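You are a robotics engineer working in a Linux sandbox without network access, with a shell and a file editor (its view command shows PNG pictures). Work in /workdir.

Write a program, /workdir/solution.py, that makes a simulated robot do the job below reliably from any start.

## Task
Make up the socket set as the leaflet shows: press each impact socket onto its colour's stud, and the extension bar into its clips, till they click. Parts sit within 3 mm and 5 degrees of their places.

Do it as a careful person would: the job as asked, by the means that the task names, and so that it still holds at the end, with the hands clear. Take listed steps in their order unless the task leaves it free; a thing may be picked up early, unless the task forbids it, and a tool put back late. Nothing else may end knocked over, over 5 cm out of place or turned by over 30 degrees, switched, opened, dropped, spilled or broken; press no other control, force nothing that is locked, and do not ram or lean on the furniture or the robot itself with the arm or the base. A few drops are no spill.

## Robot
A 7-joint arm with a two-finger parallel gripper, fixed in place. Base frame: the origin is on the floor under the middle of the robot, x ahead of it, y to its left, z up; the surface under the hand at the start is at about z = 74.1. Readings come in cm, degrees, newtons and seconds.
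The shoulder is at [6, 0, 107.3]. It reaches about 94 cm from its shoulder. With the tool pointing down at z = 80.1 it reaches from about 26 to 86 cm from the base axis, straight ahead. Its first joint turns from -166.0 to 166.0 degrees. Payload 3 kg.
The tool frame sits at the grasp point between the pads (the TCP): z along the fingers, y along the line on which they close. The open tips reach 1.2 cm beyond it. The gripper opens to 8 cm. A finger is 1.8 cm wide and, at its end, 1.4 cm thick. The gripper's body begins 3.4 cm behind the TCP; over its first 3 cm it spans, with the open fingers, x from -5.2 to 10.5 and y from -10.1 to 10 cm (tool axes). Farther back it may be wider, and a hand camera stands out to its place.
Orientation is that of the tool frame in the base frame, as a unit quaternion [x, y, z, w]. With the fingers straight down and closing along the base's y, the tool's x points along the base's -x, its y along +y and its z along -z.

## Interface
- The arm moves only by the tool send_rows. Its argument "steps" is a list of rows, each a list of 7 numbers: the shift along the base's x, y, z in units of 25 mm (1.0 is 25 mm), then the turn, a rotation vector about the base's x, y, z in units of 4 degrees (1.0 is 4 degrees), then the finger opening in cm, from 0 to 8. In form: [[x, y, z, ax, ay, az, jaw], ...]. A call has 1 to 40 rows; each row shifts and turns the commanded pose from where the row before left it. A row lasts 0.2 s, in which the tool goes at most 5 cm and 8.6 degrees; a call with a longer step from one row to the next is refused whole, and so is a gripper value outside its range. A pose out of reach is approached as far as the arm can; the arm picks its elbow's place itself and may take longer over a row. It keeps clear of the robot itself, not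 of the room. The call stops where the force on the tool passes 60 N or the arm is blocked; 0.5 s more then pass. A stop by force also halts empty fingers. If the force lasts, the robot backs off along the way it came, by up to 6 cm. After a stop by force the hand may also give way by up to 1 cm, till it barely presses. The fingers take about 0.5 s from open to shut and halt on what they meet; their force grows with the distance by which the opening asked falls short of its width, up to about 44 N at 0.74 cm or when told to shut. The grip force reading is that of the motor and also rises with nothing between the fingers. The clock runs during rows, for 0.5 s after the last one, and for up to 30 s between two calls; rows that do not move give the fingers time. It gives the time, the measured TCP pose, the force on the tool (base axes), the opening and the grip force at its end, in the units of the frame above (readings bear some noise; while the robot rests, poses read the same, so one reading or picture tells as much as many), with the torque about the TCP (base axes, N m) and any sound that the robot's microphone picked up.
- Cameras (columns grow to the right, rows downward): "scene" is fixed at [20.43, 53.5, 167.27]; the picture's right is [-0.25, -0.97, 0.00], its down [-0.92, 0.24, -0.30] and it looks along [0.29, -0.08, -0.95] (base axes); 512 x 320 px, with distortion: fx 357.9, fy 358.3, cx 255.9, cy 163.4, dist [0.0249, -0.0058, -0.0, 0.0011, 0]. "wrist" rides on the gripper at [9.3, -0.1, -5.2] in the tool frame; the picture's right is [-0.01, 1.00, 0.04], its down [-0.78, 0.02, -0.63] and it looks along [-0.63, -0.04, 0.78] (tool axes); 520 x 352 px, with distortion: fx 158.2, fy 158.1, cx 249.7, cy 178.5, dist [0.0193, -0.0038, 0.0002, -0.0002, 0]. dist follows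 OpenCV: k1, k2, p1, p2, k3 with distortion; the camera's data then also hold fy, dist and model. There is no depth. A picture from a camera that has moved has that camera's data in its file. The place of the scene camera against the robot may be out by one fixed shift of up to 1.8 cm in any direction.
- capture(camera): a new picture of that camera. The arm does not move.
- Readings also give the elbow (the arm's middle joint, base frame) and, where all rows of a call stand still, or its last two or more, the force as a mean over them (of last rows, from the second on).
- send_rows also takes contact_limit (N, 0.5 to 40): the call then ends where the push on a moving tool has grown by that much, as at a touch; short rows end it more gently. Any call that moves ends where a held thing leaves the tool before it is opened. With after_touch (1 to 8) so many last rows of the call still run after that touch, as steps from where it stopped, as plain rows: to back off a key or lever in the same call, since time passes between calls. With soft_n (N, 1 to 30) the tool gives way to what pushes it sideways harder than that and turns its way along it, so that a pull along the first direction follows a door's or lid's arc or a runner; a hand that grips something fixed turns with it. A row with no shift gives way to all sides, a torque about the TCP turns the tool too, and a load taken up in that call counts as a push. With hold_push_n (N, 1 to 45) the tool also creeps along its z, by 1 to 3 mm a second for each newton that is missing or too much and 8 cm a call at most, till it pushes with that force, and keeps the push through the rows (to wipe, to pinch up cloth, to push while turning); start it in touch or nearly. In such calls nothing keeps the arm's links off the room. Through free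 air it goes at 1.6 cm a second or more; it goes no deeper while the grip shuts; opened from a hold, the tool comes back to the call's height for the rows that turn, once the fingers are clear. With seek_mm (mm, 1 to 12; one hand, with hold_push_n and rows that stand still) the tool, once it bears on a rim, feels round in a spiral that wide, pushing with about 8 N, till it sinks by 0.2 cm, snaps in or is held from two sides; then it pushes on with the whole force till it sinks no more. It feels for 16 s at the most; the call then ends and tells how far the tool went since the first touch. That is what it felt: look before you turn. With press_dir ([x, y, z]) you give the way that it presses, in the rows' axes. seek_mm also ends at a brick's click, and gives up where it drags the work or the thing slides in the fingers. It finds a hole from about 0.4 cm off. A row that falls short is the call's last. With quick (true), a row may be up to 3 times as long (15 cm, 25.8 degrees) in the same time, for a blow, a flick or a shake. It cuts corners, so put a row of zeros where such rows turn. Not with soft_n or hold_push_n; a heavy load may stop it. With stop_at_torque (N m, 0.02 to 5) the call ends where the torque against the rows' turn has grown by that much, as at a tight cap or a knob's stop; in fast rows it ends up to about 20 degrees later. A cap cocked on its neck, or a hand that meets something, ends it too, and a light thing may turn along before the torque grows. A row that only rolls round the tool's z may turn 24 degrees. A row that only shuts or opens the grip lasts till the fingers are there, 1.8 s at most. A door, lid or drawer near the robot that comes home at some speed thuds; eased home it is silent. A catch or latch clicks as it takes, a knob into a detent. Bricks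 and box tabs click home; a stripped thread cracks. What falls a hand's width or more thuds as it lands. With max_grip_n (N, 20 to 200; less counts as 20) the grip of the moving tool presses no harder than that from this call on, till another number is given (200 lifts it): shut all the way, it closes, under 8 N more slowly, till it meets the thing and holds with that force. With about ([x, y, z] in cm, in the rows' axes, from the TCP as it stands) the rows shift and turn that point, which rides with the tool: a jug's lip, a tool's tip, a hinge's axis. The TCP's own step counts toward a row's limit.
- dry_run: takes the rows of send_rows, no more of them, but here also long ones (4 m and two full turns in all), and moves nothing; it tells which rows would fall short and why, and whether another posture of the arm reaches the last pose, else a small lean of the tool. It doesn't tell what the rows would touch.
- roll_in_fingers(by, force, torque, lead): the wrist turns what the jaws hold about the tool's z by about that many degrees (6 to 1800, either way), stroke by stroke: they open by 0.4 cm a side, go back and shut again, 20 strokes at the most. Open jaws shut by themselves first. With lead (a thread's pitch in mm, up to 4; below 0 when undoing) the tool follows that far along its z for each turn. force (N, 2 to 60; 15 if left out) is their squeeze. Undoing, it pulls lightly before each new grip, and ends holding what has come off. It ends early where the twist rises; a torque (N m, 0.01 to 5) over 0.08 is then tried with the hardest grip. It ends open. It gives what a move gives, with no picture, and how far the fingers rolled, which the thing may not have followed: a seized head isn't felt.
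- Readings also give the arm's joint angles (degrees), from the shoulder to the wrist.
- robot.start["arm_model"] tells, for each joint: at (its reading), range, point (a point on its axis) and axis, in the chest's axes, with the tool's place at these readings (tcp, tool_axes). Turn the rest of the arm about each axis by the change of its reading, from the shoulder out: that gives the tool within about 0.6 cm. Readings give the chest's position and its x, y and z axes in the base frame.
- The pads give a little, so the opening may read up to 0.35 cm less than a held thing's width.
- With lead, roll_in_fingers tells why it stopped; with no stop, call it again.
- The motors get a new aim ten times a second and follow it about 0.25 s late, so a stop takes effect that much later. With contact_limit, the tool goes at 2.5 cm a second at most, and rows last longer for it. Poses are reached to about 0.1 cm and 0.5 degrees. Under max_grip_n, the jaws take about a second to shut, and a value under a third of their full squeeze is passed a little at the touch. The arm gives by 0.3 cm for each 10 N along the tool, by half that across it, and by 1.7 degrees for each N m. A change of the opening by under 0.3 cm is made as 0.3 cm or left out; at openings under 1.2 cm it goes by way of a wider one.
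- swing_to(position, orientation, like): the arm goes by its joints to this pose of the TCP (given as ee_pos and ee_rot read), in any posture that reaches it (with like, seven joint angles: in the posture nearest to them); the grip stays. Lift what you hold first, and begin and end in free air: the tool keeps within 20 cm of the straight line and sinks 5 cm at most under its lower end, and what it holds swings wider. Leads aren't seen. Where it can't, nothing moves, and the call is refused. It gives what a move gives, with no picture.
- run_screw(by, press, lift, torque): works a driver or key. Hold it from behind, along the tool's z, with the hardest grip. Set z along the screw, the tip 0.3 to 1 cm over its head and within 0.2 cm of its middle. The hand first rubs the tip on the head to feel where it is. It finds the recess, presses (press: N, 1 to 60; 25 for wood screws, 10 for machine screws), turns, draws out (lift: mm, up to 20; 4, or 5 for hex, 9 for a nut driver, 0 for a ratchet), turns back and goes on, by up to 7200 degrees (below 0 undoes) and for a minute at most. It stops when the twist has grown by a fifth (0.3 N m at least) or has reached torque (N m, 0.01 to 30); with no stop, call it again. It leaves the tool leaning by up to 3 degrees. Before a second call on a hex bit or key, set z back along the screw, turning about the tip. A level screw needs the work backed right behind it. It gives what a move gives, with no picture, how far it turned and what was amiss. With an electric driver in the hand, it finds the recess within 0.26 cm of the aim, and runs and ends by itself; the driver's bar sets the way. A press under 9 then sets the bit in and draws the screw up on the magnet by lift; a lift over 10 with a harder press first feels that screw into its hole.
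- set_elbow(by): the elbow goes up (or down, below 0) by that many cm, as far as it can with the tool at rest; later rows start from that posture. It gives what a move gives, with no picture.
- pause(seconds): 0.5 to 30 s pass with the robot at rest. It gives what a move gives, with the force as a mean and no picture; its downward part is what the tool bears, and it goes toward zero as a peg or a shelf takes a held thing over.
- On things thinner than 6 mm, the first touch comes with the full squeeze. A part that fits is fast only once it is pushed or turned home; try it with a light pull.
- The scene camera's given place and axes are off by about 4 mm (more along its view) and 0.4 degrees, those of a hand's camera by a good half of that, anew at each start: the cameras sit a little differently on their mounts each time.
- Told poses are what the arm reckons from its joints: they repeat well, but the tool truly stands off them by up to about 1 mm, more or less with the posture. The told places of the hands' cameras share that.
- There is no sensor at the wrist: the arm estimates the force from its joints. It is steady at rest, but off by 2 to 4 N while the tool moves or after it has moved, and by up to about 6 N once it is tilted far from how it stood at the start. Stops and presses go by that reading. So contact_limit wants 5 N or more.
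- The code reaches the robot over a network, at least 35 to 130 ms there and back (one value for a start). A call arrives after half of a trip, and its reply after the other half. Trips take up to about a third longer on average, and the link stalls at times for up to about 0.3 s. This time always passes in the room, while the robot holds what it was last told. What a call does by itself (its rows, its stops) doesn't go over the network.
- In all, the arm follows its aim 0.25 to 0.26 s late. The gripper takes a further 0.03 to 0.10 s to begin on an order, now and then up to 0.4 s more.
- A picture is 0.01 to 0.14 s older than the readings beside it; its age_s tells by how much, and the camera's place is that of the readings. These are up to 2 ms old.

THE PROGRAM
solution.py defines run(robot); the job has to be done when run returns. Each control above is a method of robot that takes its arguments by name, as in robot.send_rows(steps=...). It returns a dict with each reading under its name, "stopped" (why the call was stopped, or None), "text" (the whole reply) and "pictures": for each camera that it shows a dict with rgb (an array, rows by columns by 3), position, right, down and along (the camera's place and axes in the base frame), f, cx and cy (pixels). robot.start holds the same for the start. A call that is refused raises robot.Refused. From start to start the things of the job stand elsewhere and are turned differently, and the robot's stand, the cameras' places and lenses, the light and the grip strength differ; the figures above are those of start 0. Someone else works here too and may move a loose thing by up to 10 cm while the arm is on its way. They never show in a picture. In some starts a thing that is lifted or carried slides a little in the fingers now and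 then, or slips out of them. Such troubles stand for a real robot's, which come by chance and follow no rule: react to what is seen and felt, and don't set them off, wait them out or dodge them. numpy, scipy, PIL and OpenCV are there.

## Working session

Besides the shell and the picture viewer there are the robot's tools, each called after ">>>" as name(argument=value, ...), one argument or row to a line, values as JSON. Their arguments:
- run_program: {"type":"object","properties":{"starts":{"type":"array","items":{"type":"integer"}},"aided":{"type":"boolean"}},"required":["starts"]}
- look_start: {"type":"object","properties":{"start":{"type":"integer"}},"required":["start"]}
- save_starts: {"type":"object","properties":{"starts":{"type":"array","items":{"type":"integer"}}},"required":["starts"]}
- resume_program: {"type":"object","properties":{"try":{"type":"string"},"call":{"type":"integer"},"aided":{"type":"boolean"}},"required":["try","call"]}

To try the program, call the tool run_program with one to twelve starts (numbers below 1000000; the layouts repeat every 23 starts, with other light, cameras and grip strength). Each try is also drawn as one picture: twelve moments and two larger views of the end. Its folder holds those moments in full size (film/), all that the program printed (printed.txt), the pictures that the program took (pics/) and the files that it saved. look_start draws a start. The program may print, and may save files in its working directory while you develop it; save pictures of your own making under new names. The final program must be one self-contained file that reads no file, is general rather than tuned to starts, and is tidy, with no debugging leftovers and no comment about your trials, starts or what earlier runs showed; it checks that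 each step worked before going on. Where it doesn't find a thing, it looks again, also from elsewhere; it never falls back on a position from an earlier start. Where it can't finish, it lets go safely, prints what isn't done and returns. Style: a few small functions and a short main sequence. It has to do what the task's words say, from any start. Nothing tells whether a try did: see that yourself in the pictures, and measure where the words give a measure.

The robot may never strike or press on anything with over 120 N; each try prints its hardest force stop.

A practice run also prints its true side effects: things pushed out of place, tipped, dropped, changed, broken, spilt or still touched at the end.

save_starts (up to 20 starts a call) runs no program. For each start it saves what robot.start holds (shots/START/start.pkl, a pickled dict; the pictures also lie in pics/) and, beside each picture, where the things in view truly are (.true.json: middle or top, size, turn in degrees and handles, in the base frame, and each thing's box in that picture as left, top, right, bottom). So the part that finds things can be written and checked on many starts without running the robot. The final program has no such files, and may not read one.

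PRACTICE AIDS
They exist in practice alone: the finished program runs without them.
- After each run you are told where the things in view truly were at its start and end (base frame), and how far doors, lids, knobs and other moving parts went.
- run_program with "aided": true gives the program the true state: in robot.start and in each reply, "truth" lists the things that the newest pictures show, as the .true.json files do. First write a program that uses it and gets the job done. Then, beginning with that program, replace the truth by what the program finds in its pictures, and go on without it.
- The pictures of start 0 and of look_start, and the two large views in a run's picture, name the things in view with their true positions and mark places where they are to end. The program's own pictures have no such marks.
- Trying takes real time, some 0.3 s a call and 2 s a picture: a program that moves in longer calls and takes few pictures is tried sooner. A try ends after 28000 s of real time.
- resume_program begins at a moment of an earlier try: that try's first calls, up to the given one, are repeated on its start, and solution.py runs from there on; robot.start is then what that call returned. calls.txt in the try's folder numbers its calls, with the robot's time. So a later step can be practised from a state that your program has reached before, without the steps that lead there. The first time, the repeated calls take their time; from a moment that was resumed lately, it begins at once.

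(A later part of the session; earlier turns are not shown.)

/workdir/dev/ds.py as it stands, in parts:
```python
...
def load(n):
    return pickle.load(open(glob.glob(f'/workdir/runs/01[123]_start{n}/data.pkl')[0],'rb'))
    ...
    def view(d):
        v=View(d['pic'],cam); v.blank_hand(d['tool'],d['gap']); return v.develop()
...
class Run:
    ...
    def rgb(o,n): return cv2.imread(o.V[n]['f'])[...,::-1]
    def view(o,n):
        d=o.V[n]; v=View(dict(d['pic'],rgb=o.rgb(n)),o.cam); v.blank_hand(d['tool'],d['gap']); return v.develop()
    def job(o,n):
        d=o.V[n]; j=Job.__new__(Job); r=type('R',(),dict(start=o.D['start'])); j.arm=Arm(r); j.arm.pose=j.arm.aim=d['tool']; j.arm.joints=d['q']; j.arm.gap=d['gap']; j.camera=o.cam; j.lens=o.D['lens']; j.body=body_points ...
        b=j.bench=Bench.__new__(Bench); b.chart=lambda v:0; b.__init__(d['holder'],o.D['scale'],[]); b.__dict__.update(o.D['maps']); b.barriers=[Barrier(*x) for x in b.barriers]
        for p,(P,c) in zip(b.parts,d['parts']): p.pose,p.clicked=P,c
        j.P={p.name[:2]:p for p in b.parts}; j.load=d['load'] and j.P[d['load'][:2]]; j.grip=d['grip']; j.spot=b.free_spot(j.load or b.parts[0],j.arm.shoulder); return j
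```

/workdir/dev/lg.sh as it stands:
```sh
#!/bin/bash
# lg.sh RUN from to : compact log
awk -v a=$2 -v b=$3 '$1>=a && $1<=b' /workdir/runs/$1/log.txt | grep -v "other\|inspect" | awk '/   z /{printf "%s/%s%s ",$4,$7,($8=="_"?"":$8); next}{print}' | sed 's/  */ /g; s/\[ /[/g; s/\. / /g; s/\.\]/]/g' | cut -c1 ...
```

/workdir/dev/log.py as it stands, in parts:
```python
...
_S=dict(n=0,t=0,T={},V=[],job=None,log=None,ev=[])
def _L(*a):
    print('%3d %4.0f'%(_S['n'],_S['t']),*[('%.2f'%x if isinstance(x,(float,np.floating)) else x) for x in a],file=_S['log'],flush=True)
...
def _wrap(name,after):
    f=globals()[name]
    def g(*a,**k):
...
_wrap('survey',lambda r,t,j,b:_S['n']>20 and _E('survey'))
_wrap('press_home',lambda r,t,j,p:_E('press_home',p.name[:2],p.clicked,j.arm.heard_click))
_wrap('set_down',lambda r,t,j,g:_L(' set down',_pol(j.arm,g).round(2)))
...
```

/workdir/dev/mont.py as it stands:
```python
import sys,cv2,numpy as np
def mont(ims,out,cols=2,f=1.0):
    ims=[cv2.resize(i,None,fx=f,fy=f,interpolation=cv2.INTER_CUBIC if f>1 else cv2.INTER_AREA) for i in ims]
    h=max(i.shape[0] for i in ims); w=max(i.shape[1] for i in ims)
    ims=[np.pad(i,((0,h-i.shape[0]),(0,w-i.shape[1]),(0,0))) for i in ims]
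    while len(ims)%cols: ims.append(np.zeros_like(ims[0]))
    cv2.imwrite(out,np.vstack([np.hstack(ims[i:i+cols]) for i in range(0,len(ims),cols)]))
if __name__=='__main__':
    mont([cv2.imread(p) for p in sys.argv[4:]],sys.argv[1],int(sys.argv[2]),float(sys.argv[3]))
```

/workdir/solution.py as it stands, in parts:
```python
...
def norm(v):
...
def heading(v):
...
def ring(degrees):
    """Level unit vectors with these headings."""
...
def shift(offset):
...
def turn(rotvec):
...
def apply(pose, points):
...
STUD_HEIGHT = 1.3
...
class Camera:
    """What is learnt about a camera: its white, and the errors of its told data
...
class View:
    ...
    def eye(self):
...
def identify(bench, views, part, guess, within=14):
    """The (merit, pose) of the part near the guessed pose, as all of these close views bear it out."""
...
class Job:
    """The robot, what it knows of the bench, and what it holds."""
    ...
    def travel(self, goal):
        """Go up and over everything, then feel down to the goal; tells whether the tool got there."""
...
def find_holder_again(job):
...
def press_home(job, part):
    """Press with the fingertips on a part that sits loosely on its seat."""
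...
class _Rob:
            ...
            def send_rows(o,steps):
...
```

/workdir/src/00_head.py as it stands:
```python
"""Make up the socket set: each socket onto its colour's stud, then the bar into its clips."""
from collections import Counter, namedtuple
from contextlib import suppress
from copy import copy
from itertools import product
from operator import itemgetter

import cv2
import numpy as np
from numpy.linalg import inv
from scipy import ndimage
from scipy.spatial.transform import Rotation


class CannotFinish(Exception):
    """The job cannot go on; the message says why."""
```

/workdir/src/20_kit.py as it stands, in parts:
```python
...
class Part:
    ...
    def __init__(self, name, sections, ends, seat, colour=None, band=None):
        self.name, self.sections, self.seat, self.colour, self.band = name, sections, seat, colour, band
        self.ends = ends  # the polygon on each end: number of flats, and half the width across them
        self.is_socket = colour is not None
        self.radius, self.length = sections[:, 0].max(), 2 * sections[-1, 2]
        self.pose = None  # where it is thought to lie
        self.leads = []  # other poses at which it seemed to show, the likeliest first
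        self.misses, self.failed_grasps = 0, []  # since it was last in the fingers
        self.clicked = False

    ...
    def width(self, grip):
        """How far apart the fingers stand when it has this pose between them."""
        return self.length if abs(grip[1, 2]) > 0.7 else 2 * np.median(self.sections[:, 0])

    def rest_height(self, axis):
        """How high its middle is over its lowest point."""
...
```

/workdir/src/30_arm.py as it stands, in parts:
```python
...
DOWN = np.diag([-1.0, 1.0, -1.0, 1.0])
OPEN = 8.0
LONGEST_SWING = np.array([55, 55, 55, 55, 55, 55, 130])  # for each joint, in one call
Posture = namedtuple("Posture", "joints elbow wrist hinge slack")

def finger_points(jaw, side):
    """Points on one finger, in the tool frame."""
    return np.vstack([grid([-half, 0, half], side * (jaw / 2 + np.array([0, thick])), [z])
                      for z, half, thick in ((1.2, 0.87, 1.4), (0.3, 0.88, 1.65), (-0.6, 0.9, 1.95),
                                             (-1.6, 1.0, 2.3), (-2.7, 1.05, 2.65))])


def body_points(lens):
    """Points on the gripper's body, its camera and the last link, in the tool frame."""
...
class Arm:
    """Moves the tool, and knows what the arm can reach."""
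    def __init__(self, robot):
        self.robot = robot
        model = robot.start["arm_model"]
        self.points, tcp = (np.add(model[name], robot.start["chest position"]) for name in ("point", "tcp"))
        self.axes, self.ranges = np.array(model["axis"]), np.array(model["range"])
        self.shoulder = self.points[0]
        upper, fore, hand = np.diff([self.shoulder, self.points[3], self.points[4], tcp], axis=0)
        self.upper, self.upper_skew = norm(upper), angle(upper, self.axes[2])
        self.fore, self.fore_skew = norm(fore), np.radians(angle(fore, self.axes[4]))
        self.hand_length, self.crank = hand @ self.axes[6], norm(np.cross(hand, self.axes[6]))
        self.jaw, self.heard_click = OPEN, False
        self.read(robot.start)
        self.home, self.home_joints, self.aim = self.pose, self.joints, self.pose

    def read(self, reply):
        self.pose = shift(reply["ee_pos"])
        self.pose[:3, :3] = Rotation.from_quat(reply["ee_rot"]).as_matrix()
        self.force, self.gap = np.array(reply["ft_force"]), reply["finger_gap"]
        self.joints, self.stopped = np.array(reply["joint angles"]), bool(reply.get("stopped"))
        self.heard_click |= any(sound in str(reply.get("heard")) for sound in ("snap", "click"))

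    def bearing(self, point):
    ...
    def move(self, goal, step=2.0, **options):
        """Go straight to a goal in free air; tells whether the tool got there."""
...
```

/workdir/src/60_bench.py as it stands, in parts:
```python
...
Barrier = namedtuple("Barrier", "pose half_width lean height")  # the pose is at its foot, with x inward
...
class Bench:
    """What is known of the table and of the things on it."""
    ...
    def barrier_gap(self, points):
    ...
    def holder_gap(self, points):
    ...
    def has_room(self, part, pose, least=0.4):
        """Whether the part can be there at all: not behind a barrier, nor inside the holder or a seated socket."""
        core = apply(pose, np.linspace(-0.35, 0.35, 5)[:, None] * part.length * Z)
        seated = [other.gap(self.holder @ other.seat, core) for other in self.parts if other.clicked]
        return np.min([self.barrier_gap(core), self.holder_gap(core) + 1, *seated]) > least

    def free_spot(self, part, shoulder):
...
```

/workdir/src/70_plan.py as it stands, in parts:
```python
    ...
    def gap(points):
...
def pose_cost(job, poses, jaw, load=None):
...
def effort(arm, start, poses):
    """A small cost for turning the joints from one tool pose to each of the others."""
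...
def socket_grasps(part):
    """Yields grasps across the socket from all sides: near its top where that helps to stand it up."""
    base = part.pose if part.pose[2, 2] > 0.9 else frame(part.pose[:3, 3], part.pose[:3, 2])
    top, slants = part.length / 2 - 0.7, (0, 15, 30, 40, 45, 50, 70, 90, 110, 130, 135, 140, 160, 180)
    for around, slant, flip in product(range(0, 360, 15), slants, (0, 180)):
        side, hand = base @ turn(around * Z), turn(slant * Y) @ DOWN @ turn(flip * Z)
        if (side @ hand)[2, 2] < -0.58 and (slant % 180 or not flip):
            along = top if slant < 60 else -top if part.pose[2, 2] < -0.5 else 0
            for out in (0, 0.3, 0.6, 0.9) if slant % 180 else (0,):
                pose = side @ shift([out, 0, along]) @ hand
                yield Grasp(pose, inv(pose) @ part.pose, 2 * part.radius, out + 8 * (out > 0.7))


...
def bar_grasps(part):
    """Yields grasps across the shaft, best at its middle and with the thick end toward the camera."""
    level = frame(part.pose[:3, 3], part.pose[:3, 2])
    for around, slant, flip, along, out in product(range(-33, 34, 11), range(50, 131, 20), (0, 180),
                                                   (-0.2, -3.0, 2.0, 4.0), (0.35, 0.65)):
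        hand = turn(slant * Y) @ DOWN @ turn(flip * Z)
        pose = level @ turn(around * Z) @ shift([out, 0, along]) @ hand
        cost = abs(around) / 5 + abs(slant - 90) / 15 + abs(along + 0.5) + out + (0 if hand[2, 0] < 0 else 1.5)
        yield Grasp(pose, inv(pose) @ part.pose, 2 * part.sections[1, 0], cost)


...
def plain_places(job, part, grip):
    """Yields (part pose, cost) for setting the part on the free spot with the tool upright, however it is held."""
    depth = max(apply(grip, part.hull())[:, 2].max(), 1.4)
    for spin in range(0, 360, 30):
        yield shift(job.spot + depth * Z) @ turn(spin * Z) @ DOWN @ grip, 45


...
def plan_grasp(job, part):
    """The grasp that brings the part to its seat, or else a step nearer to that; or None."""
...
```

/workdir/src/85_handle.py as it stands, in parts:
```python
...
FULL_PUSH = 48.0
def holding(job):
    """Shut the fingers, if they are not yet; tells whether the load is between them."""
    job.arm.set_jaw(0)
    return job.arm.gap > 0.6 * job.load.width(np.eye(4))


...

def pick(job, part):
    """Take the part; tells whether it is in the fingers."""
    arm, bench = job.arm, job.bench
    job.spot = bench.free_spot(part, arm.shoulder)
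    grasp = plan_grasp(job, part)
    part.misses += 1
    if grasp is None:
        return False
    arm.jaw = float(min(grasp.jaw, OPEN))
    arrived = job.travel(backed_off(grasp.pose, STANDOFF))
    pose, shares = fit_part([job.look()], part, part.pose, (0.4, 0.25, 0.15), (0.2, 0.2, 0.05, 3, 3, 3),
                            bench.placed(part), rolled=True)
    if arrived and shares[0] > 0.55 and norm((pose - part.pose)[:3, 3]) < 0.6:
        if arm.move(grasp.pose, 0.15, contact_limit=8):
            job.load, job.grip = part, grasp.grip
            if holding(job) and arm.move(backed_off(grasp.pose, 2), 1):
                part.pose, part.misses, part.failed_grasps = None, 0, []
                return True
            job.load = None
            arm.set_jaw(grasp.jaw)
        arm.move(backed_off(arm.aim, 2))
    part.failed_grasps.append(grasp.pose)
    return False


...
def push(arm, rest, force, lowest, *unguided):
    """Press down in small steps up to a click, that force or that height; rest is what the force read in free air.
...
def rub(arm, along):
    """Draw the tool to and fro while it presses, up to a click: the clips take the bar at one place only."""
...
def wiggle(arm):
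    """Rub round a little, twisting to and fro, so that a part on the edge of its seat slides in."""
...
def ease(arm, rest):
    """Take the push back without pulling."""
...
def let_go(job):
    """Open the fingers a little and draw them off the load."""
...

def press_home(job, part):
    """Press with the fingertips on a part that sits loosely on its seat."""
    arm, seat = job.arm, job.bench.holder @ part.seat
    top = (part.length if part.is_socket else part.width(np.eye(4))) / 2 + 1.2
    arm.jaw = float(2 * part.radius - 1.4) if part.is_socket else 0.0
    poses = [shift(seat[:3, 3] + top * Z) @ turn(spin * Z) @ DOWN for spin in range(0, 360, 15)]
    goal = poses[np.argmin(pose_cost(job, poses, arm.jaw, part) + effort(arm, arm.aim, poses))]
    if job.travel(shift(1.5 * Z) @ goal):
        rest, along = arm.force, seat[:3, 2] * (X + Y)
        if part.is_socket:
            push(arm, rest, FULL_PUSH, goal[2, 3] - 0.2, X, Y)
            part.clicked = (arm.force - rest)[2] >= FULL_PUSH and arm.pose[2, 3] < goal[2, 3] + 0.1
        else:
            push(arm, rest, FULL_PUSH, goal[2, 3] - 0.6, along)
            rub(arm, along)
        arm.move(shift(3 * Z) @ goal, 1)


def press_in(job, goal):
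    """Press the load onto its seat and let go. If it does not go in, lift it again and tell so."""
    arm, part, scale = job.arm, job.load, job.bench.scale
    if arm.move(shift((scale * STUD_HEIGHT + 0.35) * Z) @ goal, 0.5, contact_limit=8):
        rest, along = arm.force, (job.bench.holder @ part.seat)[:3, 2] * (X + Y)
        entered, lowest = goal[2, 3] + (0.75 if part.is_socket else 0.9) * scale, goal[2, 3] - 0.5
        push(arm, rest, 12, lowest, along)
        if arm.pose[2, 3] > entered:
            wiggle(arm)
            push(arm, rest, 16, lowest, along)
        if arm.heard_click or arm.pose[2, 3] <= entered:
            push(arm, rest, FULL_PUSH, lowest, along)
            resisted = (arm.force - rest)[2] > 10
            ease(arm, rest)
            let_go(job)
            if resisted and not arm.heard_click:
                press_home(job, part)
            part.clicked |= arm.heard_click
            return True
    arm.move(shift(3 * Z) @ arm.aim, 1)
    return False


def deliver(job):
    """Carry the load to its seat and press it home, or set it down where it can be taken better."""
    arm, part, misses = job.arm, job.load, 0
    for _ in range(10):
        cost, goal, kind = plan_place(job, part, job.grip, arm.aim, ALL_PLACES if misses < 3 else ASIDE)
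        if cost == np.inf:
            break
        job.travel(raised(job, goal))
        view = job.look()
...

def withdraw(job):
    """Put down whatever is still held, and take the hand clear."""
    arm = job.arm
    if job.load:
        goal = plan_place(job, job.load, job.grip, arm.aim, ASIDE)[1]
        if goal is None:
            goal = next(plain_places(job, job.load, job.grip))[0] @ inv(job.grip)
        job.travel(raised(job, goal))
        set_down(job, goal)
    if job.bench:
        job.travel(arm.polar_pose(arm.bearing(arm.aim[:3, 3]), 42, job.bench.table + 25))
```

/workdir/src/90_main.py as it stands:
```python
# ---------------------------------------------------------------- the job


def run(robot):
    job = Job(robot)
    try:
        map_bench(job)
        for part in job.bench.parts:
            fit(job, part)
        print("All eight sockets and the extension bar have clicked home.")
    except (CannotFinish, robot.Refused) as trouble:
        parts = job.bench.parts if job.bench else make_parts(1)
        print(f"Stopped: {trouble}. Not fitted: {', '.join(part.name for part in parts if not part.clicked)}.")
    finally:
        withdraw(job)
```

```bash
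cd /workdir; dev/lg.sh 035_start12 410 460 420 | grep -v other | cut -c1-420; cd dev; rm -f ../v/a.png; python3 -c "
from ds import *
R=Run('035_start4'); ks=[k for k in R.V if 920<k<930]; print(ks)
cv2.imwrite('/workdir/v/a.png',np.hstack([R.rgb(k) for k in ks])[...,::-1])"
```

```text
411 600 pressed [59.74 57.31 79.1 0.35 -0.26 0.71]
411 600 FITTED 17 mm socket 17.76
415 603 look [54 60 85 0 0 -0] [54 26 0 117 -0 36 0] gap 7.97
415 603 id 15 1 0.05 [33.8 53.4 77.3] ax[-0.18 0.4 0.9 ] err[7.43 -25.49 0.45] tilt 90
420 610 look [62 60 86 -0 -0 136] [59 27 3 116 -3 38 -134] gap 7.97
420 610 id 15 2 0.00 [33.8 53.4 77.3] ax[-0.18 0.4 0.9 ] err[7.43 -25.49 0.45] tilt 90
420 610 id 15 1 0.00 [33.8 53.4 77.3] ax[-0.18 0.4 0.9 ] err[7.43 -25.49 0.45] tilt 90
425 618 look [61 60 86 18 -1 -40] [58 27 -0 116 28 41 15] gap 7.97
425 618 id 15 2 0.00 [33.8 53.4 77.3] ax[-0.18 0.4 0.9 ] err[7.43 -25.49 0.45] tilt 90
425 618 id 15 1 0.00 [33.8 53.4 77.3] ax[-0.18 0.4 0.9 ] err[7.43 -25.49 0.45] tilt 90
425 618 !! miss 15
83.66/-3 429 625 look [38 35 84 0 25 -1] [38 8 0 148 0 50 0] gap 7.97
429 625 id 15 1 0.00 [23.9 14.8 77.4] ax[0.15 0.67 -0.72] err[-2.51 -64.09 0.62] tilt 90
83.68/-1 433 628 look [25 33 84 14 21 -33] [28 4 -7 153 17 46 14] gap 7.97
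433 628 id 15 2 0.00 [20.2 21.3 76.6] ax[-0.58 -0.79 -0.21] err[-6.24 -57.58 -0.23] tilt 90
433 628 id 15 1 0.00 [20.1 21 76.8] ax[-0.22 -0.98 0.03] err[-6.33 -57.92 -0.03] tilt 90
433 628 !! miss 15
83.86/-3 438 636 look [124 37 84 14 21 -34] [115 9 4 146 15 49 17] gap 7.97
438 636 id 15 1 0.01 [-17.8 20.2 74.7] ax[-0.37 0.91 0.19] err[-44.21 -58.74 -2.09] tilt 90
439 637 !! REFUSED swing_to
439 637 it found no way there; nothing moved {'position': [-19.79037756108323, 21.45622606721297, 86.53522890423339], 'like': [140.1783489482748, 0.7976780152061451, 0.0, 150.60929273456802, 0.21686579896751823, 53.59264544604736, 0.2534187495199376], 'orientation': [0.916716956030523, -0.3358331669809539, 0.20323125630624955, 0.07445242065815268]} [115.2, 8.5, 4.5, 145.8, 15.4, 48.9, 17.4]
440 641 !! REACH
440 641 R 9 ["out of reach, approached as far as the arm can: row 4 (row 4: the arm would meet the robot's body; short by 0.6 cm and 3.0 degrees)"] [43 35 78 146 -32 58 42]
441 641 look [130 35 85 9 23 -21] [43 35 78 146 -32 58 42] gap 7.97
441 641 id 15 2 0.00 [-18 20 73.7] ax[-0.35 0.91 0.24] err[-44.42 -58.93 -3.08] tilt 90
441 641 id 15 1 0.00 [-18 19.3 73.9] ax[-0.58 0.79 -0.2 ] err[-44.43 -59.59 -2.86] tilt 90
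441 641 !! miss 15
442 643 !! REFUSED swing_to
442 643 it found no way there; nothing moved {'position': [-10.001303103182574, 31.477297675458672, 83.83526582231318], 'like': [84.6207411824434, 12.174932575443595, 39.15, 145.3570968134606, -32.2, 57.9, 42.4], 'orientation': [0.7753415541178524, -0.5644529610802765, 0.26898449813796177, -0.08880128910826705]} [42.9, 35.1, 78.3, 146.4, -32.2, 57.9, 42.4]
443 645 !! REFUSED swing_to
443 645 it found no way there; nothing moved {'position': [-13.074993043807016, 37.564680103496585, 98.81258233861182], 'like': [126.34148236488682, -10.750134849112811, 0.0, 144.31419362692117, -32.2, 57.9, 42.4], 'orientation': [0.7658346097430584, -0.5970820794540485, 0.11610846784616485, -0.20858850545737914]} [55.4, 25.8, 67.3, 143.5, -46.3, 67.5, 53.2]
450 658 look [75 78 85 -0 0 -0] [74 61 2 56 -2 63 1] gap 7.97
450 658 id 15 1 0.56 [26.4 79.1 76.6] ax[0.71 -0.7 -0.02] err[-0.02 0.2 -0.19] tilt 90
84.69/-2 454 663 look [76 79 85 -0 -20 -90] [76 51 -0 81 0 28 90] gap 7.97
454 663 id 15 2 0.45 [26.4 78.9 76.8] ax[0.7 -0.72 -0.01] err[-0.03 0.01 0.01] tilt 90
454 663 grasp 15 2.64 jaw 4.12 [74.8 80.8 77.4 34.8 -20.5 -120.4] grip [0.58 -0 1.27] [-0.77 -0 -0.64] spot [10 52.4 74.55] 0.65
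83.03/-4 
[923, 927]
```

View /workdir/v/a.png

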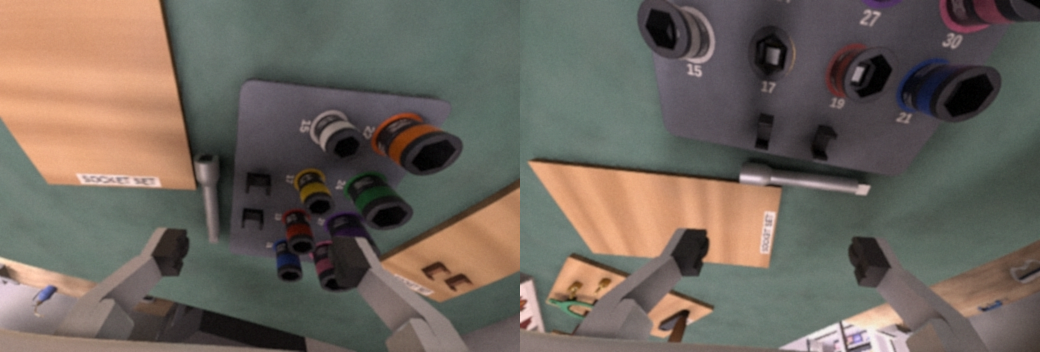

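```bash
cd /workdir && python3 - <<'E'
p='src/60_bench.py'; s=open(p).read()
s=s.replace('''        """Whether the part can be there at all: not behind a barrier, nor inside the holder or a seated socket."""
''','''        """Whether the part can be there, about within reach: not behind a barrier, in the holder or in a seated socket."""
''')
s=s.replace('''        return np.min([self.barrier_gap(core), self.holder_gap(core) + 1, *seated]) > least
''','''        room = np.min([self.barrier_gap(core), self.holder_gap(core) + 1, *seated])
        return room > least and 30 < norm(pose[:2, 3]) < 101
''')
open(p,'w').write(s)
p='src/70_plan.py'; s=open(p).read()
s+='''

def plan_touch(job, part, point, stroke=np.zeros(3)):
    """The cheapest (cost, tool pose) that sets the fingertips on this point of a part, with room for a stroke."""
    poses = [shift(point + FINGERTIP * Z) @ turn(spin * Z) @ DOWN for spin in range(0, 360, 15)]
    costs = effort(job.arm, job.arm.aim, poses)
    for share in np.linspace(0, 1, 1 + int(norm(stroke))):
        costs += pose_cost(job, shift(share * stroke) @ poses, job.arm.jaw, part)
    return min(zip(costs, poses), key=first)


def plan_nudge(job, part):
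    """The (tool pose, stroke) with which the fingertips draw a part to where it can be taken; or None."""
    pose, hull = part.pose, apply(part.pose, part.hull())
    top = pose[:3, 3] + (part.rest_height(pose[:3, 2]) if part.is_socket else part.thickness / 2) * Z
    for length in (3, 6, 9):
        options = [(np.inf, None)]
        for stroke in length * ring(heading(pose[:3, 2]) + np.arange(0, 360, 45)):
            cost, touch = plan_touch(job, part, top, stroke)
            swept = hull + np.linspace(stroke / length, stroke, length)[:, None] + 0.3 * Z
            if cost < np.inf and job.bench.gap(swept, part).min() > -0.3:
                part.pose = shift(stroke) @ pose
                grasp, part.pose = plan_grasp(job, part), pose
                options += [(grasp.cost, (touch, stroke))] if grasp else []
        if best := min(options, key=first)[1]:
            return best
    return None
'''
open(p,'w').write(s)
p='src/85_handle.py'; s=open(p).read()
s=s.replace('''def pick(job, part):''','''def nudge(job, part):
    """Draw a part out of a tight place, with the shut fingers lightly on top of it."""
    arm = job.arm
    arm.jaw = 0.0
    if plan := plan_nudge(job, part):
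        touch, stroke = plan
        if job.travel(shift(0.8 * Z) @ touch):
            push(arm, arm.force, 7, touch[2, 3] - 0.5, X, Y)
            arm.move(shift(stroke) @ arm.aim, 0.4, contact_limit=16)


def pick(job, part):''')
s=s.replace('''    if grasp is None:
        return False
''','''    if grasp is None:
        nudge(job, part)
        return False
''')
s=s.replace('''    top = (part.length if part.is_socket else part.width(np.eye(4))) / 2 + 1.2
''','')
s=s.replace('''    poses = [shift(seat[:3, 3] + top * Z) @ turn(spin * Z) @ DOWN for spin in range(0, 360, 15)]
    goal = poses[np.argmin(pose_cost(job, poses, arm.jaw, part) + effort(arm, arm.aim, poses))]
''','''    _, goal = plan_touch(job, part, seat[:3, 3] + (part.length if part.is_socket else part.thickness) / 2 * Z)
''')
s=s.replace("job.load.width(np.eye(4))","job.load.thickness")
open(p,'w').write(s)
p='src/20_kit.py'; s=open(p).read()
s=s.replace('''        self.pose = None  # where''','''        self.thickness = 2 * np.median(sections[:, 0])  # where it is gripped
        self.pose = None  # where''')
s=s.replace("else 2 * np.median(self.sections[:, 0])","else self.thickness")
open(p,'w').write(s)
p='src/30_arm.py'; s=open(p).read()
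s=s.replace("OPEN = 8.0\n","OPEN = 8.0\nFINGERTIP = 1.2  # how far the fingers reach beyond the tool's origin\n")
s=s.replace("((1.2, 0.87, 1.4),","((FINGERTIP, 0.87, 1.4),")
open(p,'w').write(s)
p='src/70_plan.py'; s=open(p).read()
s=s.replace("2 * part.sections[1, 0], cost)","part.thickness, cost)").replace("inv(pose) @ part.pose, 2 * part.radius,","inv(pose) @ part.pose, part.thickness,").replace(".max(), 1.4)",".max(), FINGERTIP + 0.2)")
open(p,'w').write(s)
E
cat > dev/resume.py <<'E'

# ---- dev: go on from a logged moment (set RES below by sed)
def map_bench(job):
    D=_pk.load(open('/workdir/runs/%s/data.pkl'%_RES[0],'rb')); d=[v for v in D['V'] if v['n']<=_RES[1]][-1]
    job.camera.__dict__.update(D['camera']); b=job.bench=Bench.__new__(Bench); b.chart=lambda v:0; b.__init__(d['holder'],D['scale'],[]); b.__dict__.update(D['maps']); b.barriers=[Barrier(*x) for x in b.barriers]; del b.chart
    for p,(P,c) in zip(b.parts,d['parts']): p.pose,p.clicked=P,c
    _S['n']=30
def _in2(j,r):
    D=_pk.load(open('/workdir/runs/%s/data.pkl'%_RES[0],'rb')); now=r.send_rows(steps=[[0]*6+[8]]); r.start=D['start']; _S['job']=j
    j.robot,j.arm,j.camera=r,Arm(r),Camera(); j.arm.read(now); j.arm.aim=j.arm.pose; j.lens=D['lens']; j.body=body_points(j.lens); j.bench=j.spot=j.load=j.grip=None
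Job.__init__=_in2
E
cat > dev/res.sh <<'E'
#!/bin/bash
# res.sh RUN CALL : build solution.py that goes on from that logged moment (empty hand); use with resume_program
cd /workdir; dev/build.sh dev/log.py dev/resume.py; echo "_RES=('$1',$2)" >> solution.py
E
chmod +x dev/res.sh; dev/res.sh 035_start4 927; grep -n "thickness\|np.eye(4)" src/*.py | cut -c1-150; sed -n '925,930p' runs/035_start4/calls.txt | cut -c1-100; cd dev; python3 -c "
from ds import *
import time
R=Run('035_start4'); j=R.job(935); p=j.P['ex']; p.pose=identify(j.bench,[R.view(923),R.view(927)],p,shift([53.6,37.4,74]))[1]; j.arm.jaw=0; t=time.time(); print(p.pose, plan_nudge(j,p),time.time()-t)"
```

```text
src/10_geometry.py:47:    pose = np.eye(4)
src/10_geometry.py:53:    pose = np.eye(4)
src/20_kit.py:47:        self.thickness = 2 * np.median(sections[:, 0])  # where it is gripped
src/20_kit.py:65:        return self.length if abs(grip[1, 2]) > 0.7 else self.thickness
src/70_plan.py:110:                yield Grasp(pose, inv(pose) @ part.pose, part.thickness, out + 8 * (out > 0.7))
src/70_plan.py:139:        yield Grasp(pose, inv(pose) @ part.pose, part.thickness, cost)
src/70_plan.py:246:    top = pose[:3, 3] + (part.rest_height(pose[:3, 2]) if part.is_socket else part.thickness / 2) * Z
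src/85_handle.py:10:    return job.arm.gap > 0.6 * job.load.thickness
src/85_handle.py:133:    _, goal = plan_touch(job, part, seat[:3, 3] + (part.length if part.is_socket else part.thickness) / 2 * Z)
925 1323.0 s swing_to
926 1323.9 s send_rows
927 1324.0 s capture
928 1326.2 s send_rows
929 1328.2 s swing_to
930 1329.0 s send_rows
[[-0.12 -0.49 -0.86 53.67]
 [ 0.1   0.86 -0.51 37.45]
 [ 0.99 -0.15 -0.05 74.15]
 [ 0.    0.    0.    1.  ]] (array([[ 0.87, -0.5 ,  0.  , 53.67],
       [-0.5 , -0.87,  0.  , 37.45],
       [ 0.  ,  0.  , -1.  , 76.11],
       [ 0.  ,  0.  ,  0.  ,  1.  ]]), array([-5.18, -3.03,  0.  ])) 1.4658160209655762
```

```bash
cd /workdir && cat >> dev/resume.py <<'E'
_fit=fit
def fit(j,p):
    if not p.clicked: _fit(j,p)
E
dev/res.sh 035_start4 935
```

```text
(no output)
```

>>> resume_program(
  try="035_start4",
  call=927,
  aided=true,
)

```text
start 4: the program ran to its end; ended at 1482 s after 117 calls; force stops 0; side effects: none; picture: runs/036_start4/film.png
truly, at the start (base frame, cm): socket holder middle [60.8, 29.5, 74.9], turned -152.0 degrees; fifteen-millimetre impact socket middle [51.5, 15.1, 74.3], turned -164.0 degrees; seventeen-millimetre impact socket middle [78.4, 23.8, 74.4], turned 15.0 degrees; nineteen-millimetre impact socket middle [72.7, -5.7, 74.5], turned -174.0 degrees; twenty-one-millimetre impact socket middle [47.1, 41.9, 74.6], turned 49.0 degrees; twenty-two-millimetre impact socket middle [50.2, 50.8, 75.8], turned -96.0 degrees; twenty-four-millimetre impact socket middle [91.2, 1.4, 75.1], turned 106.0 degrees; twenty-seven-millimetre impact socket middle [63.8, 47.3, 75.9], turned -28.0 degrees; thirty-millimetre impact socket middle [54.5, 5.0, 75.5], turned -48.0 degrees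; long extension bar middle [61.8, 5.5, 75.0], turned 152.0 degrees; socket set parts board middle [69.7, 6.0, 74.3], turned -86.0 degrees
truly, at the end (base frame, cm): socket holder middle [60.8, 29.4, 74.9], turned -152.0 degrees; fifteen-millimetre impact socket middle [67.9, 33.6, 76.3], turned -62.0 degrees; seventeen-millimetre impact socket middle [63.0, 31.1, 76.3], turned -151.0 degrees; nineteen-millimetre impact socket middle [58.1, 28.5, 76.3], turned -153.0 degrees; twenty-one-millimetre impact socket middle [53.3, 25.9, 76.3], turned -152.0 degrees; twenty-two-millimetre impact socket middle [70.5, 28.7, 76.3], turned -64.0 degrees; twenty-four-millimetre impact socket middle [65.6, 26.2, 76.4], turned 118.0 degrees; twenty-seven-millimetre impact socket middle [60.7, 23.6, 76.4], turned 28.0 degrees; thirty-millimetre impact socket middle [55.8, 21.0, 76.4], turned -62.0 degrees; long extension bar middle [58.2, 34.4, 76.0], turned -152.0 degrees; socket set parts board middle [69.7, 5.9, 74.3], turned -86.0 degrees; socket set parts board middle [61.6, 53.8, 73.6], turned -58.0 degrees
All eight sockets and the extension bar have clicked home.
54:survey 63:nograsp ex 63:nograsp ex 63:nograsp ex 63:nograsp ex 76:nopick ex 140:heard pop
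```

```bash
cd /workdir; grep -v other runs/036_start4/log.txt | tail -62 | cut -c1-170; grep -l "heard pop" runs/*/log.txt; grep -h "heard" runs/0[23]*/log.txt | awk '{print $5,$6,$7}' | sort | uniq -c
```

```text
 71 1377       z 76.19 -0 1 0 _ [53.58, 37.39]
 72 1378       z 76.14 -0 2 -1 _ [53.58, 37.39]
 73 1378       z 76.15 -1 1 2 _ [53.54, 37.39]
 74 1379       z 76.14 -3 0 7 _ [53.53, 37.39]
 75 1380       z 76.13 -4 -0 9 _ [53.53, 37.39]
 76 1384 !! nopick ex
 80 1388   look [ 37.  64.  83.  -0.  -0. 136.] [  37.   34.    0.  107.   -0.   38. -136.] gap 7.96
 80 1388    id ex 1 0.18 [49.6 35.7 73.9] ax[-0.85 -0.53  0.01] err[ 0.19  0.25 -0.16] tilt 78
 84 1392   look [  39.   60.   83.   -0.   -0. -180.] [  36.   30.    3.  116.   -3.   34. -178.] gap 7.96
 84 1392    id ex 2 0.30 [49.4 35.4 74.2] ax[-0.86 -0.5  -0.05] err[0.   0.01 0.05] tilt 78
 84 1392  inspect ex True 2.05
 84 1392  grasp ex 20.84 jaw 2.32 [ 38.9  59.   74.9 -11.3  -1.  171.2] grip [-3.    0.    0.65] [-1. -0. -0.] spot [34.8  46.   73.18] 0.20
 87 1397       z 82.44 -1 2 -0 _ [51.53, 37.74]
 89 1399   look [ 40.  59.  79. -11.  -1. 170.] [  43.   33.   -2.  117.  -20.   31. -152.] gap 2.28
 89 1399    pre 0.86 [ 0.04  0.01 -0.01] [49.4 35.4 74.2] ax[-0.86 -0.5  -0.05] err[0.   0.01 0.05] tilt 78
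 92 1408  picked gap 1.52 of 1.52
 96 1414       z 82.00 -0 1 -2 _ [37.43, 47.52]
 97 1414   look [ 57.  57.  82.  -0.   0. 154.] [  57.   27.   -0.  123.   -0.   30. -153.] gap 1.48
 98 1415    hand 0.60 [-0.06  0.08 -0.09] ang 2.57 roll 30.04 [34.8 45.9 81.4] ax[-0.85 -0.52 -0.04] err[-0.36 -0.28  1.2 ] tilt 69
 98 1415    hand 0.49 [-0.47  0.15 -1.01] ang 20.42 roll 41.61 [34.5 45.7 82.3] ax[-0.8  -0.49  0.35] err[-0.68 -0.54  2.12] tilt 69
 98 1415    hand 0.48 [0.54 0.   0.73] ang 19.90 roll 35.20 [35.3 46.3 80.6] ax[-0.82 -0.46 -0.34] err[0.12 0.08 0.38] tilt 69
 98 1415    hand 0.50 [-1.25 -0.04  0.79] ang 2.32 roll 5.41 [33.8 45.4 80.5] ax[-0.84 -0.54 -0.01] err[-1.44 -0.78  0.32] tilt 69
 98 1415    hand 0.45 [-0.85  0.17 -0.47] ang 19.93 roll 30.07 [34.2 45.5 81.8] ax[-0.81 -0.48  0.34] err[-1.   -0.75  1.58] tilt 69
 98 1415    hand 0.77 [0.44 0.03 1.28] ang 18.95 roll 11.87 [35.2 46.2 80. ] ax[-0.81 -0.48 -0.32] err[ 0.05  0.01 -0.17] tilt 69
 98 1415    hand 0.42 [-1.19  0.03  1.19] ang 0.54 roll 17.50 [33.8 45.4 80.1] ax[-0.86 -0.51  0.01] err[-1.36 -0.81 -0.08] tilt 69
 98 1415    hand 0.32 [-0.74  0.17  0.27] ang 19.83 roll 40.86 [34.3 45.5 81. ] ax[-0.81 -0.47  0.34] err[-0.91 -0.7   0.84] tilt 69
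 98 1415    hand 0.29 [0.18 0.07 2.4 ] ang 20.04 roll 15.09 [35.  46.  78.9] ax[-0.84 -0.42 -0.34] err[-0.15 -0.17 -1.29] tilt 69
101 1421       z 75.51 -1 0 -1 _ [37.81, 46.01]
102 1422       z 75.42 -0 0 -1 _ [37.82, 46.01]
103 1423       z 75.41 -1 -0 2 _ [37.82, 46.01]
104 1424       z 75.39 -3 -2 7 _ [37.83, 46.03]
106 1428  set down [ 55.32  55.95  75.31  15.57  10.78 124.18]
110 1431   look [ 55.  56.  83.   0.  -0. 136.] [  56.   25.   -1.  124.    1.   31. -137.] gap 8.00
110 1431    id ex 1 0.25 [34.5 46.5 73.9] ax[-1.    0.01 -0.04] err[-0.22 -0.02 -0.16] tilt 92
114 1436   look [55. 55. 83. -0. -0. 46.] [ 54.  23.   2. 128.  -2.  29. -45.] gap 8.00
114 1436    id ex 2 0.24 [34.8 46.5 74.1] ax[-1.    0.01 -0.04] err[0.05 0.02 0.01] tilt 92
114 1436  inspect ex True 1.42
114 1436  grasp ex 1.72 jaw 3.12 [ 58.1  54.8  74.8  -2.1  -1.3 121.4] grip [-0.2   0.    0.65] [-1. -0. -0.] spot [34.8  46.   73.18] 0.15
117 1442       z 81.46 -0 0 -1 _ [34.94, 46.53]
119 1443   look [ 58.  55.  79.  -2.  -2. 121.] [  56.   28.    2.  128.   -8.   23. -114.] gap 3.12
119 1443    pre 0.96 [-0.05  0.01 -0.01] [34.8 46.5 74.1] ax[-1.    0.01 -0.04] err[0.05 0.02 0.01] tilt 92
122 1452  picked gap 1.44 of 1.52
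126 1459       z 82.02 -1 1 -3 _ [58.47, 34.46]
127 1459   look [ 33.  63.  82.  -2.   0. 174.] [  30.   34.    3.  109.   -6.   37. -170.] gap 1.44
128 1460    hand 0.93 [-0.02 -0.   -0.21] ang 1.17 roll 8.94 [58.3 34.3 81.5] ax[-0.89 -0.46  0.02] err[-0.05  0.05  0.09] tilt 94
128 1460    holder 0.89 [-0.08 -0.03] yaw -152.21 [-0.04  0.05] -152.00
128 1460    holder 0.89 [-0.08 -0.03] yaw -152.21 [-0.04  0.05] -152.00
129 1462       z 81.74 -1 2 -3 _ [58.34, 34.44]
131 1465       z 77.88 0 1 -3 _ [58.38, 34.48]
132 1466       z 77.72 1 1 -2 _ [58.4, 34.47]
133 1466       z 77.56 1 -0 -2 _ [58.38, 34.48]
134 1467       z 77.38 1 -1 -4 _ [58.38, 34.38]
135 1468       z 77.24 -1 0 -3 _ [58.5, 34.46]
136 1469       z 77.14 0 1 -2 _ [58.42, 34.41]
137 1470       z 76.91 -1 2 -3 _ [58.41, 34.39]
138 1470       z 76.80 -2 1 -2 _ [58.39, 34.39]
139 1471       z 76.65 -1 -1 -2 snap [58.39, 34.4]
140 1472 !! heard pop
141 1474  pressed [ 33.32  62.66  76.52  -1.83  -0.99 174.4 ]
141 1474 FITTED extension bar 13.81
145 1481 final tilts [('15', 1), ('ex', 101)]
145 1481 cpu 14.91
runs/036_start4/log.txt
      1 ee_pos: [42.46, 39.97,
      1 ee_pos: [42.74, 39.5,
      1 ee_pos: [45.76, 35.95,
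      1 ee_pos: [46.69, 24.52,
      1 ee_pos: [57.18, 39.54,
      1 ee_pos: [63.23, 6.14,
      1 ee_pos: [67.04, -4.1,
      1 ee_pos: [71.68, -7.36,
      1 pop  
     16 thud  
```

```bash
cd /workdir && tail -8 runs/036_start4/calls.txt; dev/res.sh 036_start4 130; cat >> solution.py <<'E'
def fit(j,p):
    if not p.is_socket: j.arm.heard_click=False; press_home(j,p)
E
```

```text
1037 1471.4 s send_rows
1038 1472.4 s send_rows
1039 1474.0 s send_rows
1040 1474.8 s send_rows
1041 1477.7 s swing_to
1042 1480.5 s swing_to
1043 1481.4 s send_rows
1044 1481.5 s capture
```

>>> resume_program(
  try="036_start4",
  call=1039,
  aided=true,
)

```text
start 4: the program ran to its end; ended at 1497 s after 20 calls; force stops 0; side effects: none; picture: runs/037_start4/film.png
truly, at the start (base frame, cm): socket holder middle [60.8, 29.5, 74.9], turned -152.0 degrees; fifteen-millimetre impact socket middle [51.5, 15.1, 74.3], turned -164.0 degrees; seventeen-millimetre impact socket middle [78.4, 23.8, 74.4], turned 15.0 degrees; nineteen-millimetre impact socket middle [72.7, -5.7, 74.5], turned -174.0 degrees; twenty-one-millimetre impact socket middle [47.1, 41.9, 74.6], turned 49.0 degrees; twenty-two-millimetre impact socket middle [50.2, 50.8, 75.8], turned -96.0 degrees; twenty-four-millimetre impact socket middle [91.2, 1.4, 75.1], turned 106.0 degrees; twenty-seven-millimetre impact socket middle [63.8, 47.3, 75.9], turned -28.0 degrees; thirty-millimetre impact socket middle [54.5, 5.0, 75.5], turned -48.0 degrees; long extension bar middle [61.8, 5.5, 75.0], turned 152.0 degrees; socket set parts board middle [69.7, 6.0, 74.3], turned -86.0 degrees
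truly, at the end (base frame, cm): socket holder middle [60.8, 29.4, 74.9], turned -152.0 degrees; fifteen-millimetre impact socket middle [67.9, 33.6, 76.3], turned -62.0 degrees; seventeen-millimetre impact socket middle [63.0, 31.1, 76.3], turned -151.0 degrees; nineteen-millimetre impact socket middle [58.1, 28.5, 76.3], turned -153.0 degrees; twenty-one-millimetre impact socket middle [53.3, 25.9, 76.3], turned -152.0 degrees; twenty-two-millimetre impact socket middle [70.5, 28.7, 76.3], turned -64.0 degrees; twenty-four-millimetre impact socket middle [65.6, 26.2, 76.4], turned 118.0 degrees; twenty-seven-millimetre impact socket middle [60.7, 23.6, 76.4], turned 28.0 degrees; thirty-millimetre impact socket middle [55.8, 21.0, 76.4], turned -62.0 degrees; long extension bar middle [58.2, 34.3, 76.0], turned -152.0 degrees; socket set parts board middle [69.7, 5.9, 74.3], turned -86.0 degrees; socket set parts board middle [61.6, 53.8, 73.6], turned -58.0 degrees
All eight sockets and the extension bar have clicked home.
45:press_home ex False True 46:posture
```

```bash
cd /workdir; tail -22 runs/037_start4/log.txt | cut -c1-100; grep -h -B3 "snap" runs/03[345]*/log.txt | awk '/snap/{print p; } {p=$7}' | sort -n | uniq -c | awk '{printf "%s:%s ",$2,$1}'
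```

```text
 33 1478       z 81.45 -1 0 0 _ [58.31, 34.39]
 35 1481       z 79.25 0 -0 -0 _ [58.27, 34.36]
 36 1482       z 79.19 -0 -1 -0 _ [58.28, 34.38]
 37 1482       z 79.05 -0 -0 -0 _ [58.29, 34.37]
 38 1483       z 78.90 -1 1 -0 _ [58.33, 34.27]
 39 1484       z 78.70 -0 0 -2 _ [58.34, 34.3]
 40 1485       z 78.57 -0 1 -1 _ [58.36, 34.3]
 41 1486       z 78.40 0 2 -0 _ [58.38, 34.33]
 42 1486       z 78.24 -0 1 -1 _ [58.36, 34.34]
 43 1487       z 78.03 -1 2 1 _ [58.26, 34.32]
 44 1488       z 77.97 -0 -1 1 snap [58.34, 34.29]
 45 1490 !! press_home ex False True
 46 1490 !! posture
 46 1490 [ 31.  10.   2. 129.  -2.  41. -87.] [ 36.  22.   4. 127.  -3.  31. -80.]
 49 1497 cpu 0.63
-3:1 -2:2 -0:1 0:1 3:1 4:1 4.81,:1 5:4 6:4 7:6 8:2 10:1 11:5 12:6 13:6 14:1 15:5 16:2 17:2 17.77,:1 18:5 19:1 20:3 21:3 22:1 23:2 24:3 25:1 26:3 27:2 28:4 29:7 30:10 31:8 32:11 33:5 34:8 35:4 36:1 39:1 
```

```bash
cd /workdir && python3 - <<'E'
p='src/30_arm.py'; s=open(p).read()
s=s.replace('''        self.heard_click |= any(sound in str(reply.get("heard")) for sound in ("snap", "click"))
''','''        for sound in re.findall("snap|click|pop", str(reply.get("heard"))):  # a pop undoes a click
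            self.heard_stray_pop |= sound == "pop" and not self.heard_click
            self.heard_click = sound != "pop"
''')
s=s.replace("self.jaw, self.heard_click = OPEN, False","self.jaw, self.heard_click, self.heard_stray_pop = OPEN, False, False")
open(p,'w').write(s)
p='src/00_head.py'; s=open(p).read()
s=s.replace("from collections","import re\nfrom collections")
open(p,'w').write(s)
p='src/85_handle.py'; s=open(p).read()
a=s.index('def press_home'); b=s.index('def deliver')
s=s[:a]+'''def press_home(job, part):
    """Press with the fingertips on a part that sits loosely on its seat; tells whether it is home."""
    arm, seat = job.arm, job.bench.holder @ part.seat
    arm.jaw, arm.heard_click = float(part.thickness - 1.4) if part.is_socket else 0.0, False
    _, goal = plan_touch(job, part, seat[:3, 3] + (part.length if part.is_socket else part.thickness) / 2 * Z)
    if not job.travel(shift(1.5 * Z) @ goal):
        return False
    rest, along, fully_down = arm.force, seat[:3, 2] * (X + Y), False
    if part.is_socket:
        push(arm, rest, FULL_PUSH, goal[2, 3] - 0.5, X, Y)
        fully_down = (arm.force - rest)[2] >= FULL_PUSH and arm.pose[2, 3] < goal[2, 3] + 0.1
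    else:
        push(arm, rest, FULL_PUSH, goal[2, 3] - 0.6, along)
        rub(arm, along)
    arm.move(shift(3 * Z) @ goal, 1)
    return arm.heard_click or fully_down


def press_in(job, goal):
    """Press the load onto its seat and let go. If it does not go in, lift it again and tell so."""
    arm, part, scale = job.arm, job.load, job.bench.scale
    if arm.move(shift((scale * STUD_HEIGHT + 0.35) * Z) @ goal, 0.5, contact_limit=8):
        rest, along = arm.force, (job.bench.holder @ part.seat)[:3, 2] * (X + Y)
        entered, lowest = goal[2, 3] + (0.75 if part.is_socket else 0.9) * scale, goal[2, 3] - 0.5
        push(arm, rest, 12, lowest, along)
        if arm.pose[2, 3] > entered and not arm.heard_click:
            wiggle(arm)
            push(arm, rest, 16, lowest, along)
        if arm.pose[2, 3] <= entered or arm.heard_click:
            push(arm, rest, FULL_PUSH, lowest, along)
            on_seat = arm.heard_click or (arm.force - rest)[2] > 10
            ease(arm, rest)
            let_go(job)
            presses = range((1 if part.is_socket else 3) if on_seat else 0)
            part.clicked = arm.heard_click or any(press_home(job, part) for _ in presses)
            return True
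    arm.move(shift(3 * Z) @ arm.aim, 1)
    return False


'''+s[b:]
s=s.replace('''def withdraw(job):''','''def secure(job):
    """Press on the fitted sockets once more if one of them was heard to come loose."""
    if job.arm.heard_stray_pop:
        job.arm.heard_stray_pop = False
        find_holder_again(job)
        for part in job.bench.parts:
            if part.clicked and part.is_socket:
                part.clicked = press_home(job, part)


def withdraw(job):''')
open(p,'w').write(s)
p='src/90_main.py'; s=open(p).read()
s=s.replace('''        for part in job.bench.parts:
            fit(job, part)
''','''        while loose := [part for part in job.bench.parts if not part.clicked]:
            fit(job, loose[0])
            secure(job)
''')
open(p,'w').write(s)
E
sed -i "s/_E('press_home',p.name\[:2\],p.clicked,j.arm.heard_click)/_E('press_home',p.name[:2],r,j.arm.heard_click)/" dev/log.py
grep -h -B1 "press_home" runs/034_start3/log.txt | grep " z " ; grep "calib" runs/034_start3/log.txt
dev/res.sh 036_start4 130; cat >> solution.py <<'E'
def fit(j,p):
    p.clicked=press_home(j,p); j.arm.heard_stray_pop=True
_wrap('plan_touch',lambda r,t,*a:_L('touch goal',r[1][2,3]))
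E
```

```text
202  211       z 81.01 -4 1 30 snap [71.54, 3.85]
436  482       z 81.19 3 0 30 snap [69.25, -6.82]
567  627       z 81.00 2 -2 28 snap [65.08, -0.42]
756  847       z 81.03 -2 3 2 snap [66.07, 4.81]
925 1040       z 81.02 -1 2 31 snap [62.95, -11.01]
1100 1244       z 81.01 5 3 30 snap [63.92, -5.63]
 42   43 calib [65.2 -3.1 76.3] ax[0. 0. 1.] err[-0.03 -0.08 -0.32] tilt 0 0.93 [ 0.17 -0.01  0.17 -0.12  0.11 -0.16  0.24  0.1 ]
```

>>> resume_program(
  try="036_start4",
  call=1039,
  aided=true,
)

```text
start 4: the program ran to its end; ended at 2862 s after 1524 calls; force stops 1, the hardest at 89 N; side effects: wj sockets right was pushed out of place; picture: runs/038_start4/film.png
truly, at the start (base frame, cm): socket holder middle [60.8, 29.5, 74.9], turned -152.0 degrees; fifteen-millimetre impact socket middle [51.5, 15.1, 74.3], turned -164.0 degrees; seventeen-millimetre impact socket middle [78.4, 23.8, 74.4], turned 15.0 degrees; nineteen-millimetre impact socket middle [72.7, -5.7, 74.5], turned -174.0 degrees; twenty-one-millimetre impact socket middle [47.1, 41.9, 74.6], turned 49.0 degrees; twenty-two-millimetre impact socket middle [50.2, 50.8, 75.8], turned -96.0 degrees; twenty-four-millimetre impact socket middle [91.2, 1.4, 75.1], turned 106.0 degrees; twenty-seven-millimetre impact socket middle [63.8, 47.3, 75.9], turned -28.0 degrees; thirty-millimetre impact socket middle [54.5, 5.0, 75.5], turned -48.0 degrees; long extension bar middle [61.8, 5.5, 75.0], turned 152.0 degrees; socket set parts board middle [69.7, 6.0, 74.3], turned -86.0 degrees
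truly, at the end (base frame, cm): socket holder middle [61.2, 29.8, 74.9], turned -153.0 degrees; fifteen-millimetre impact socket middle [68.4, 33.9, 76.3], turned -62.0 degrees; seventeen-millimetre impact socket middle [63.5, 31.4, 76.3], turned -152.0 degrees; nineteen-millimetre impact socket middle [58.6, 28.8, 76.3], turned -153.0 degrees; twenty-one-millimetre impact socket middle [53.7, 26.3, 76.3], turned -152.0 degrees; twenty-two-millimetre impact socket middle [70.9, 29.0, 76.3], turned -64.0 degrees; twenty-four-millimetre impact socket middle [66.0, 26.5, 76.4], turned 117.0 degrees; twenty-seven-millimetre impact socket middle [61.2, 23.9, 76.4], turned 28.0 degrees; thirty-millimetre impact socket middle [56.3, 21.4, 76.4], turned -63.0 degrees; long extension bar middle [58.7, 34.6, 76.0], turned -153.0 degrees; socket set parts board middle [77.0, -7.0, 74.3], turned -92.0 degrees
Stopped: the holder is no longer to be seen. Not fitted: 22 mm socket, 30 mm socket, 27 mm socket, 17 mm socket, 15 mm socket, 21 mm socket.
45:press_home ex True True 46:REFUSED swing_to 47:REACH 49:posture 50:posture 55:REFUSED swing_to 56:REACH 57:refind holder 58:posture 59:REFUSED swing_to 60:REACH 60:press_home 24 False False 61:REFUSED swing_to 62:REACH 62:press_home 22 False False 63:REFUSED swing_to
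```

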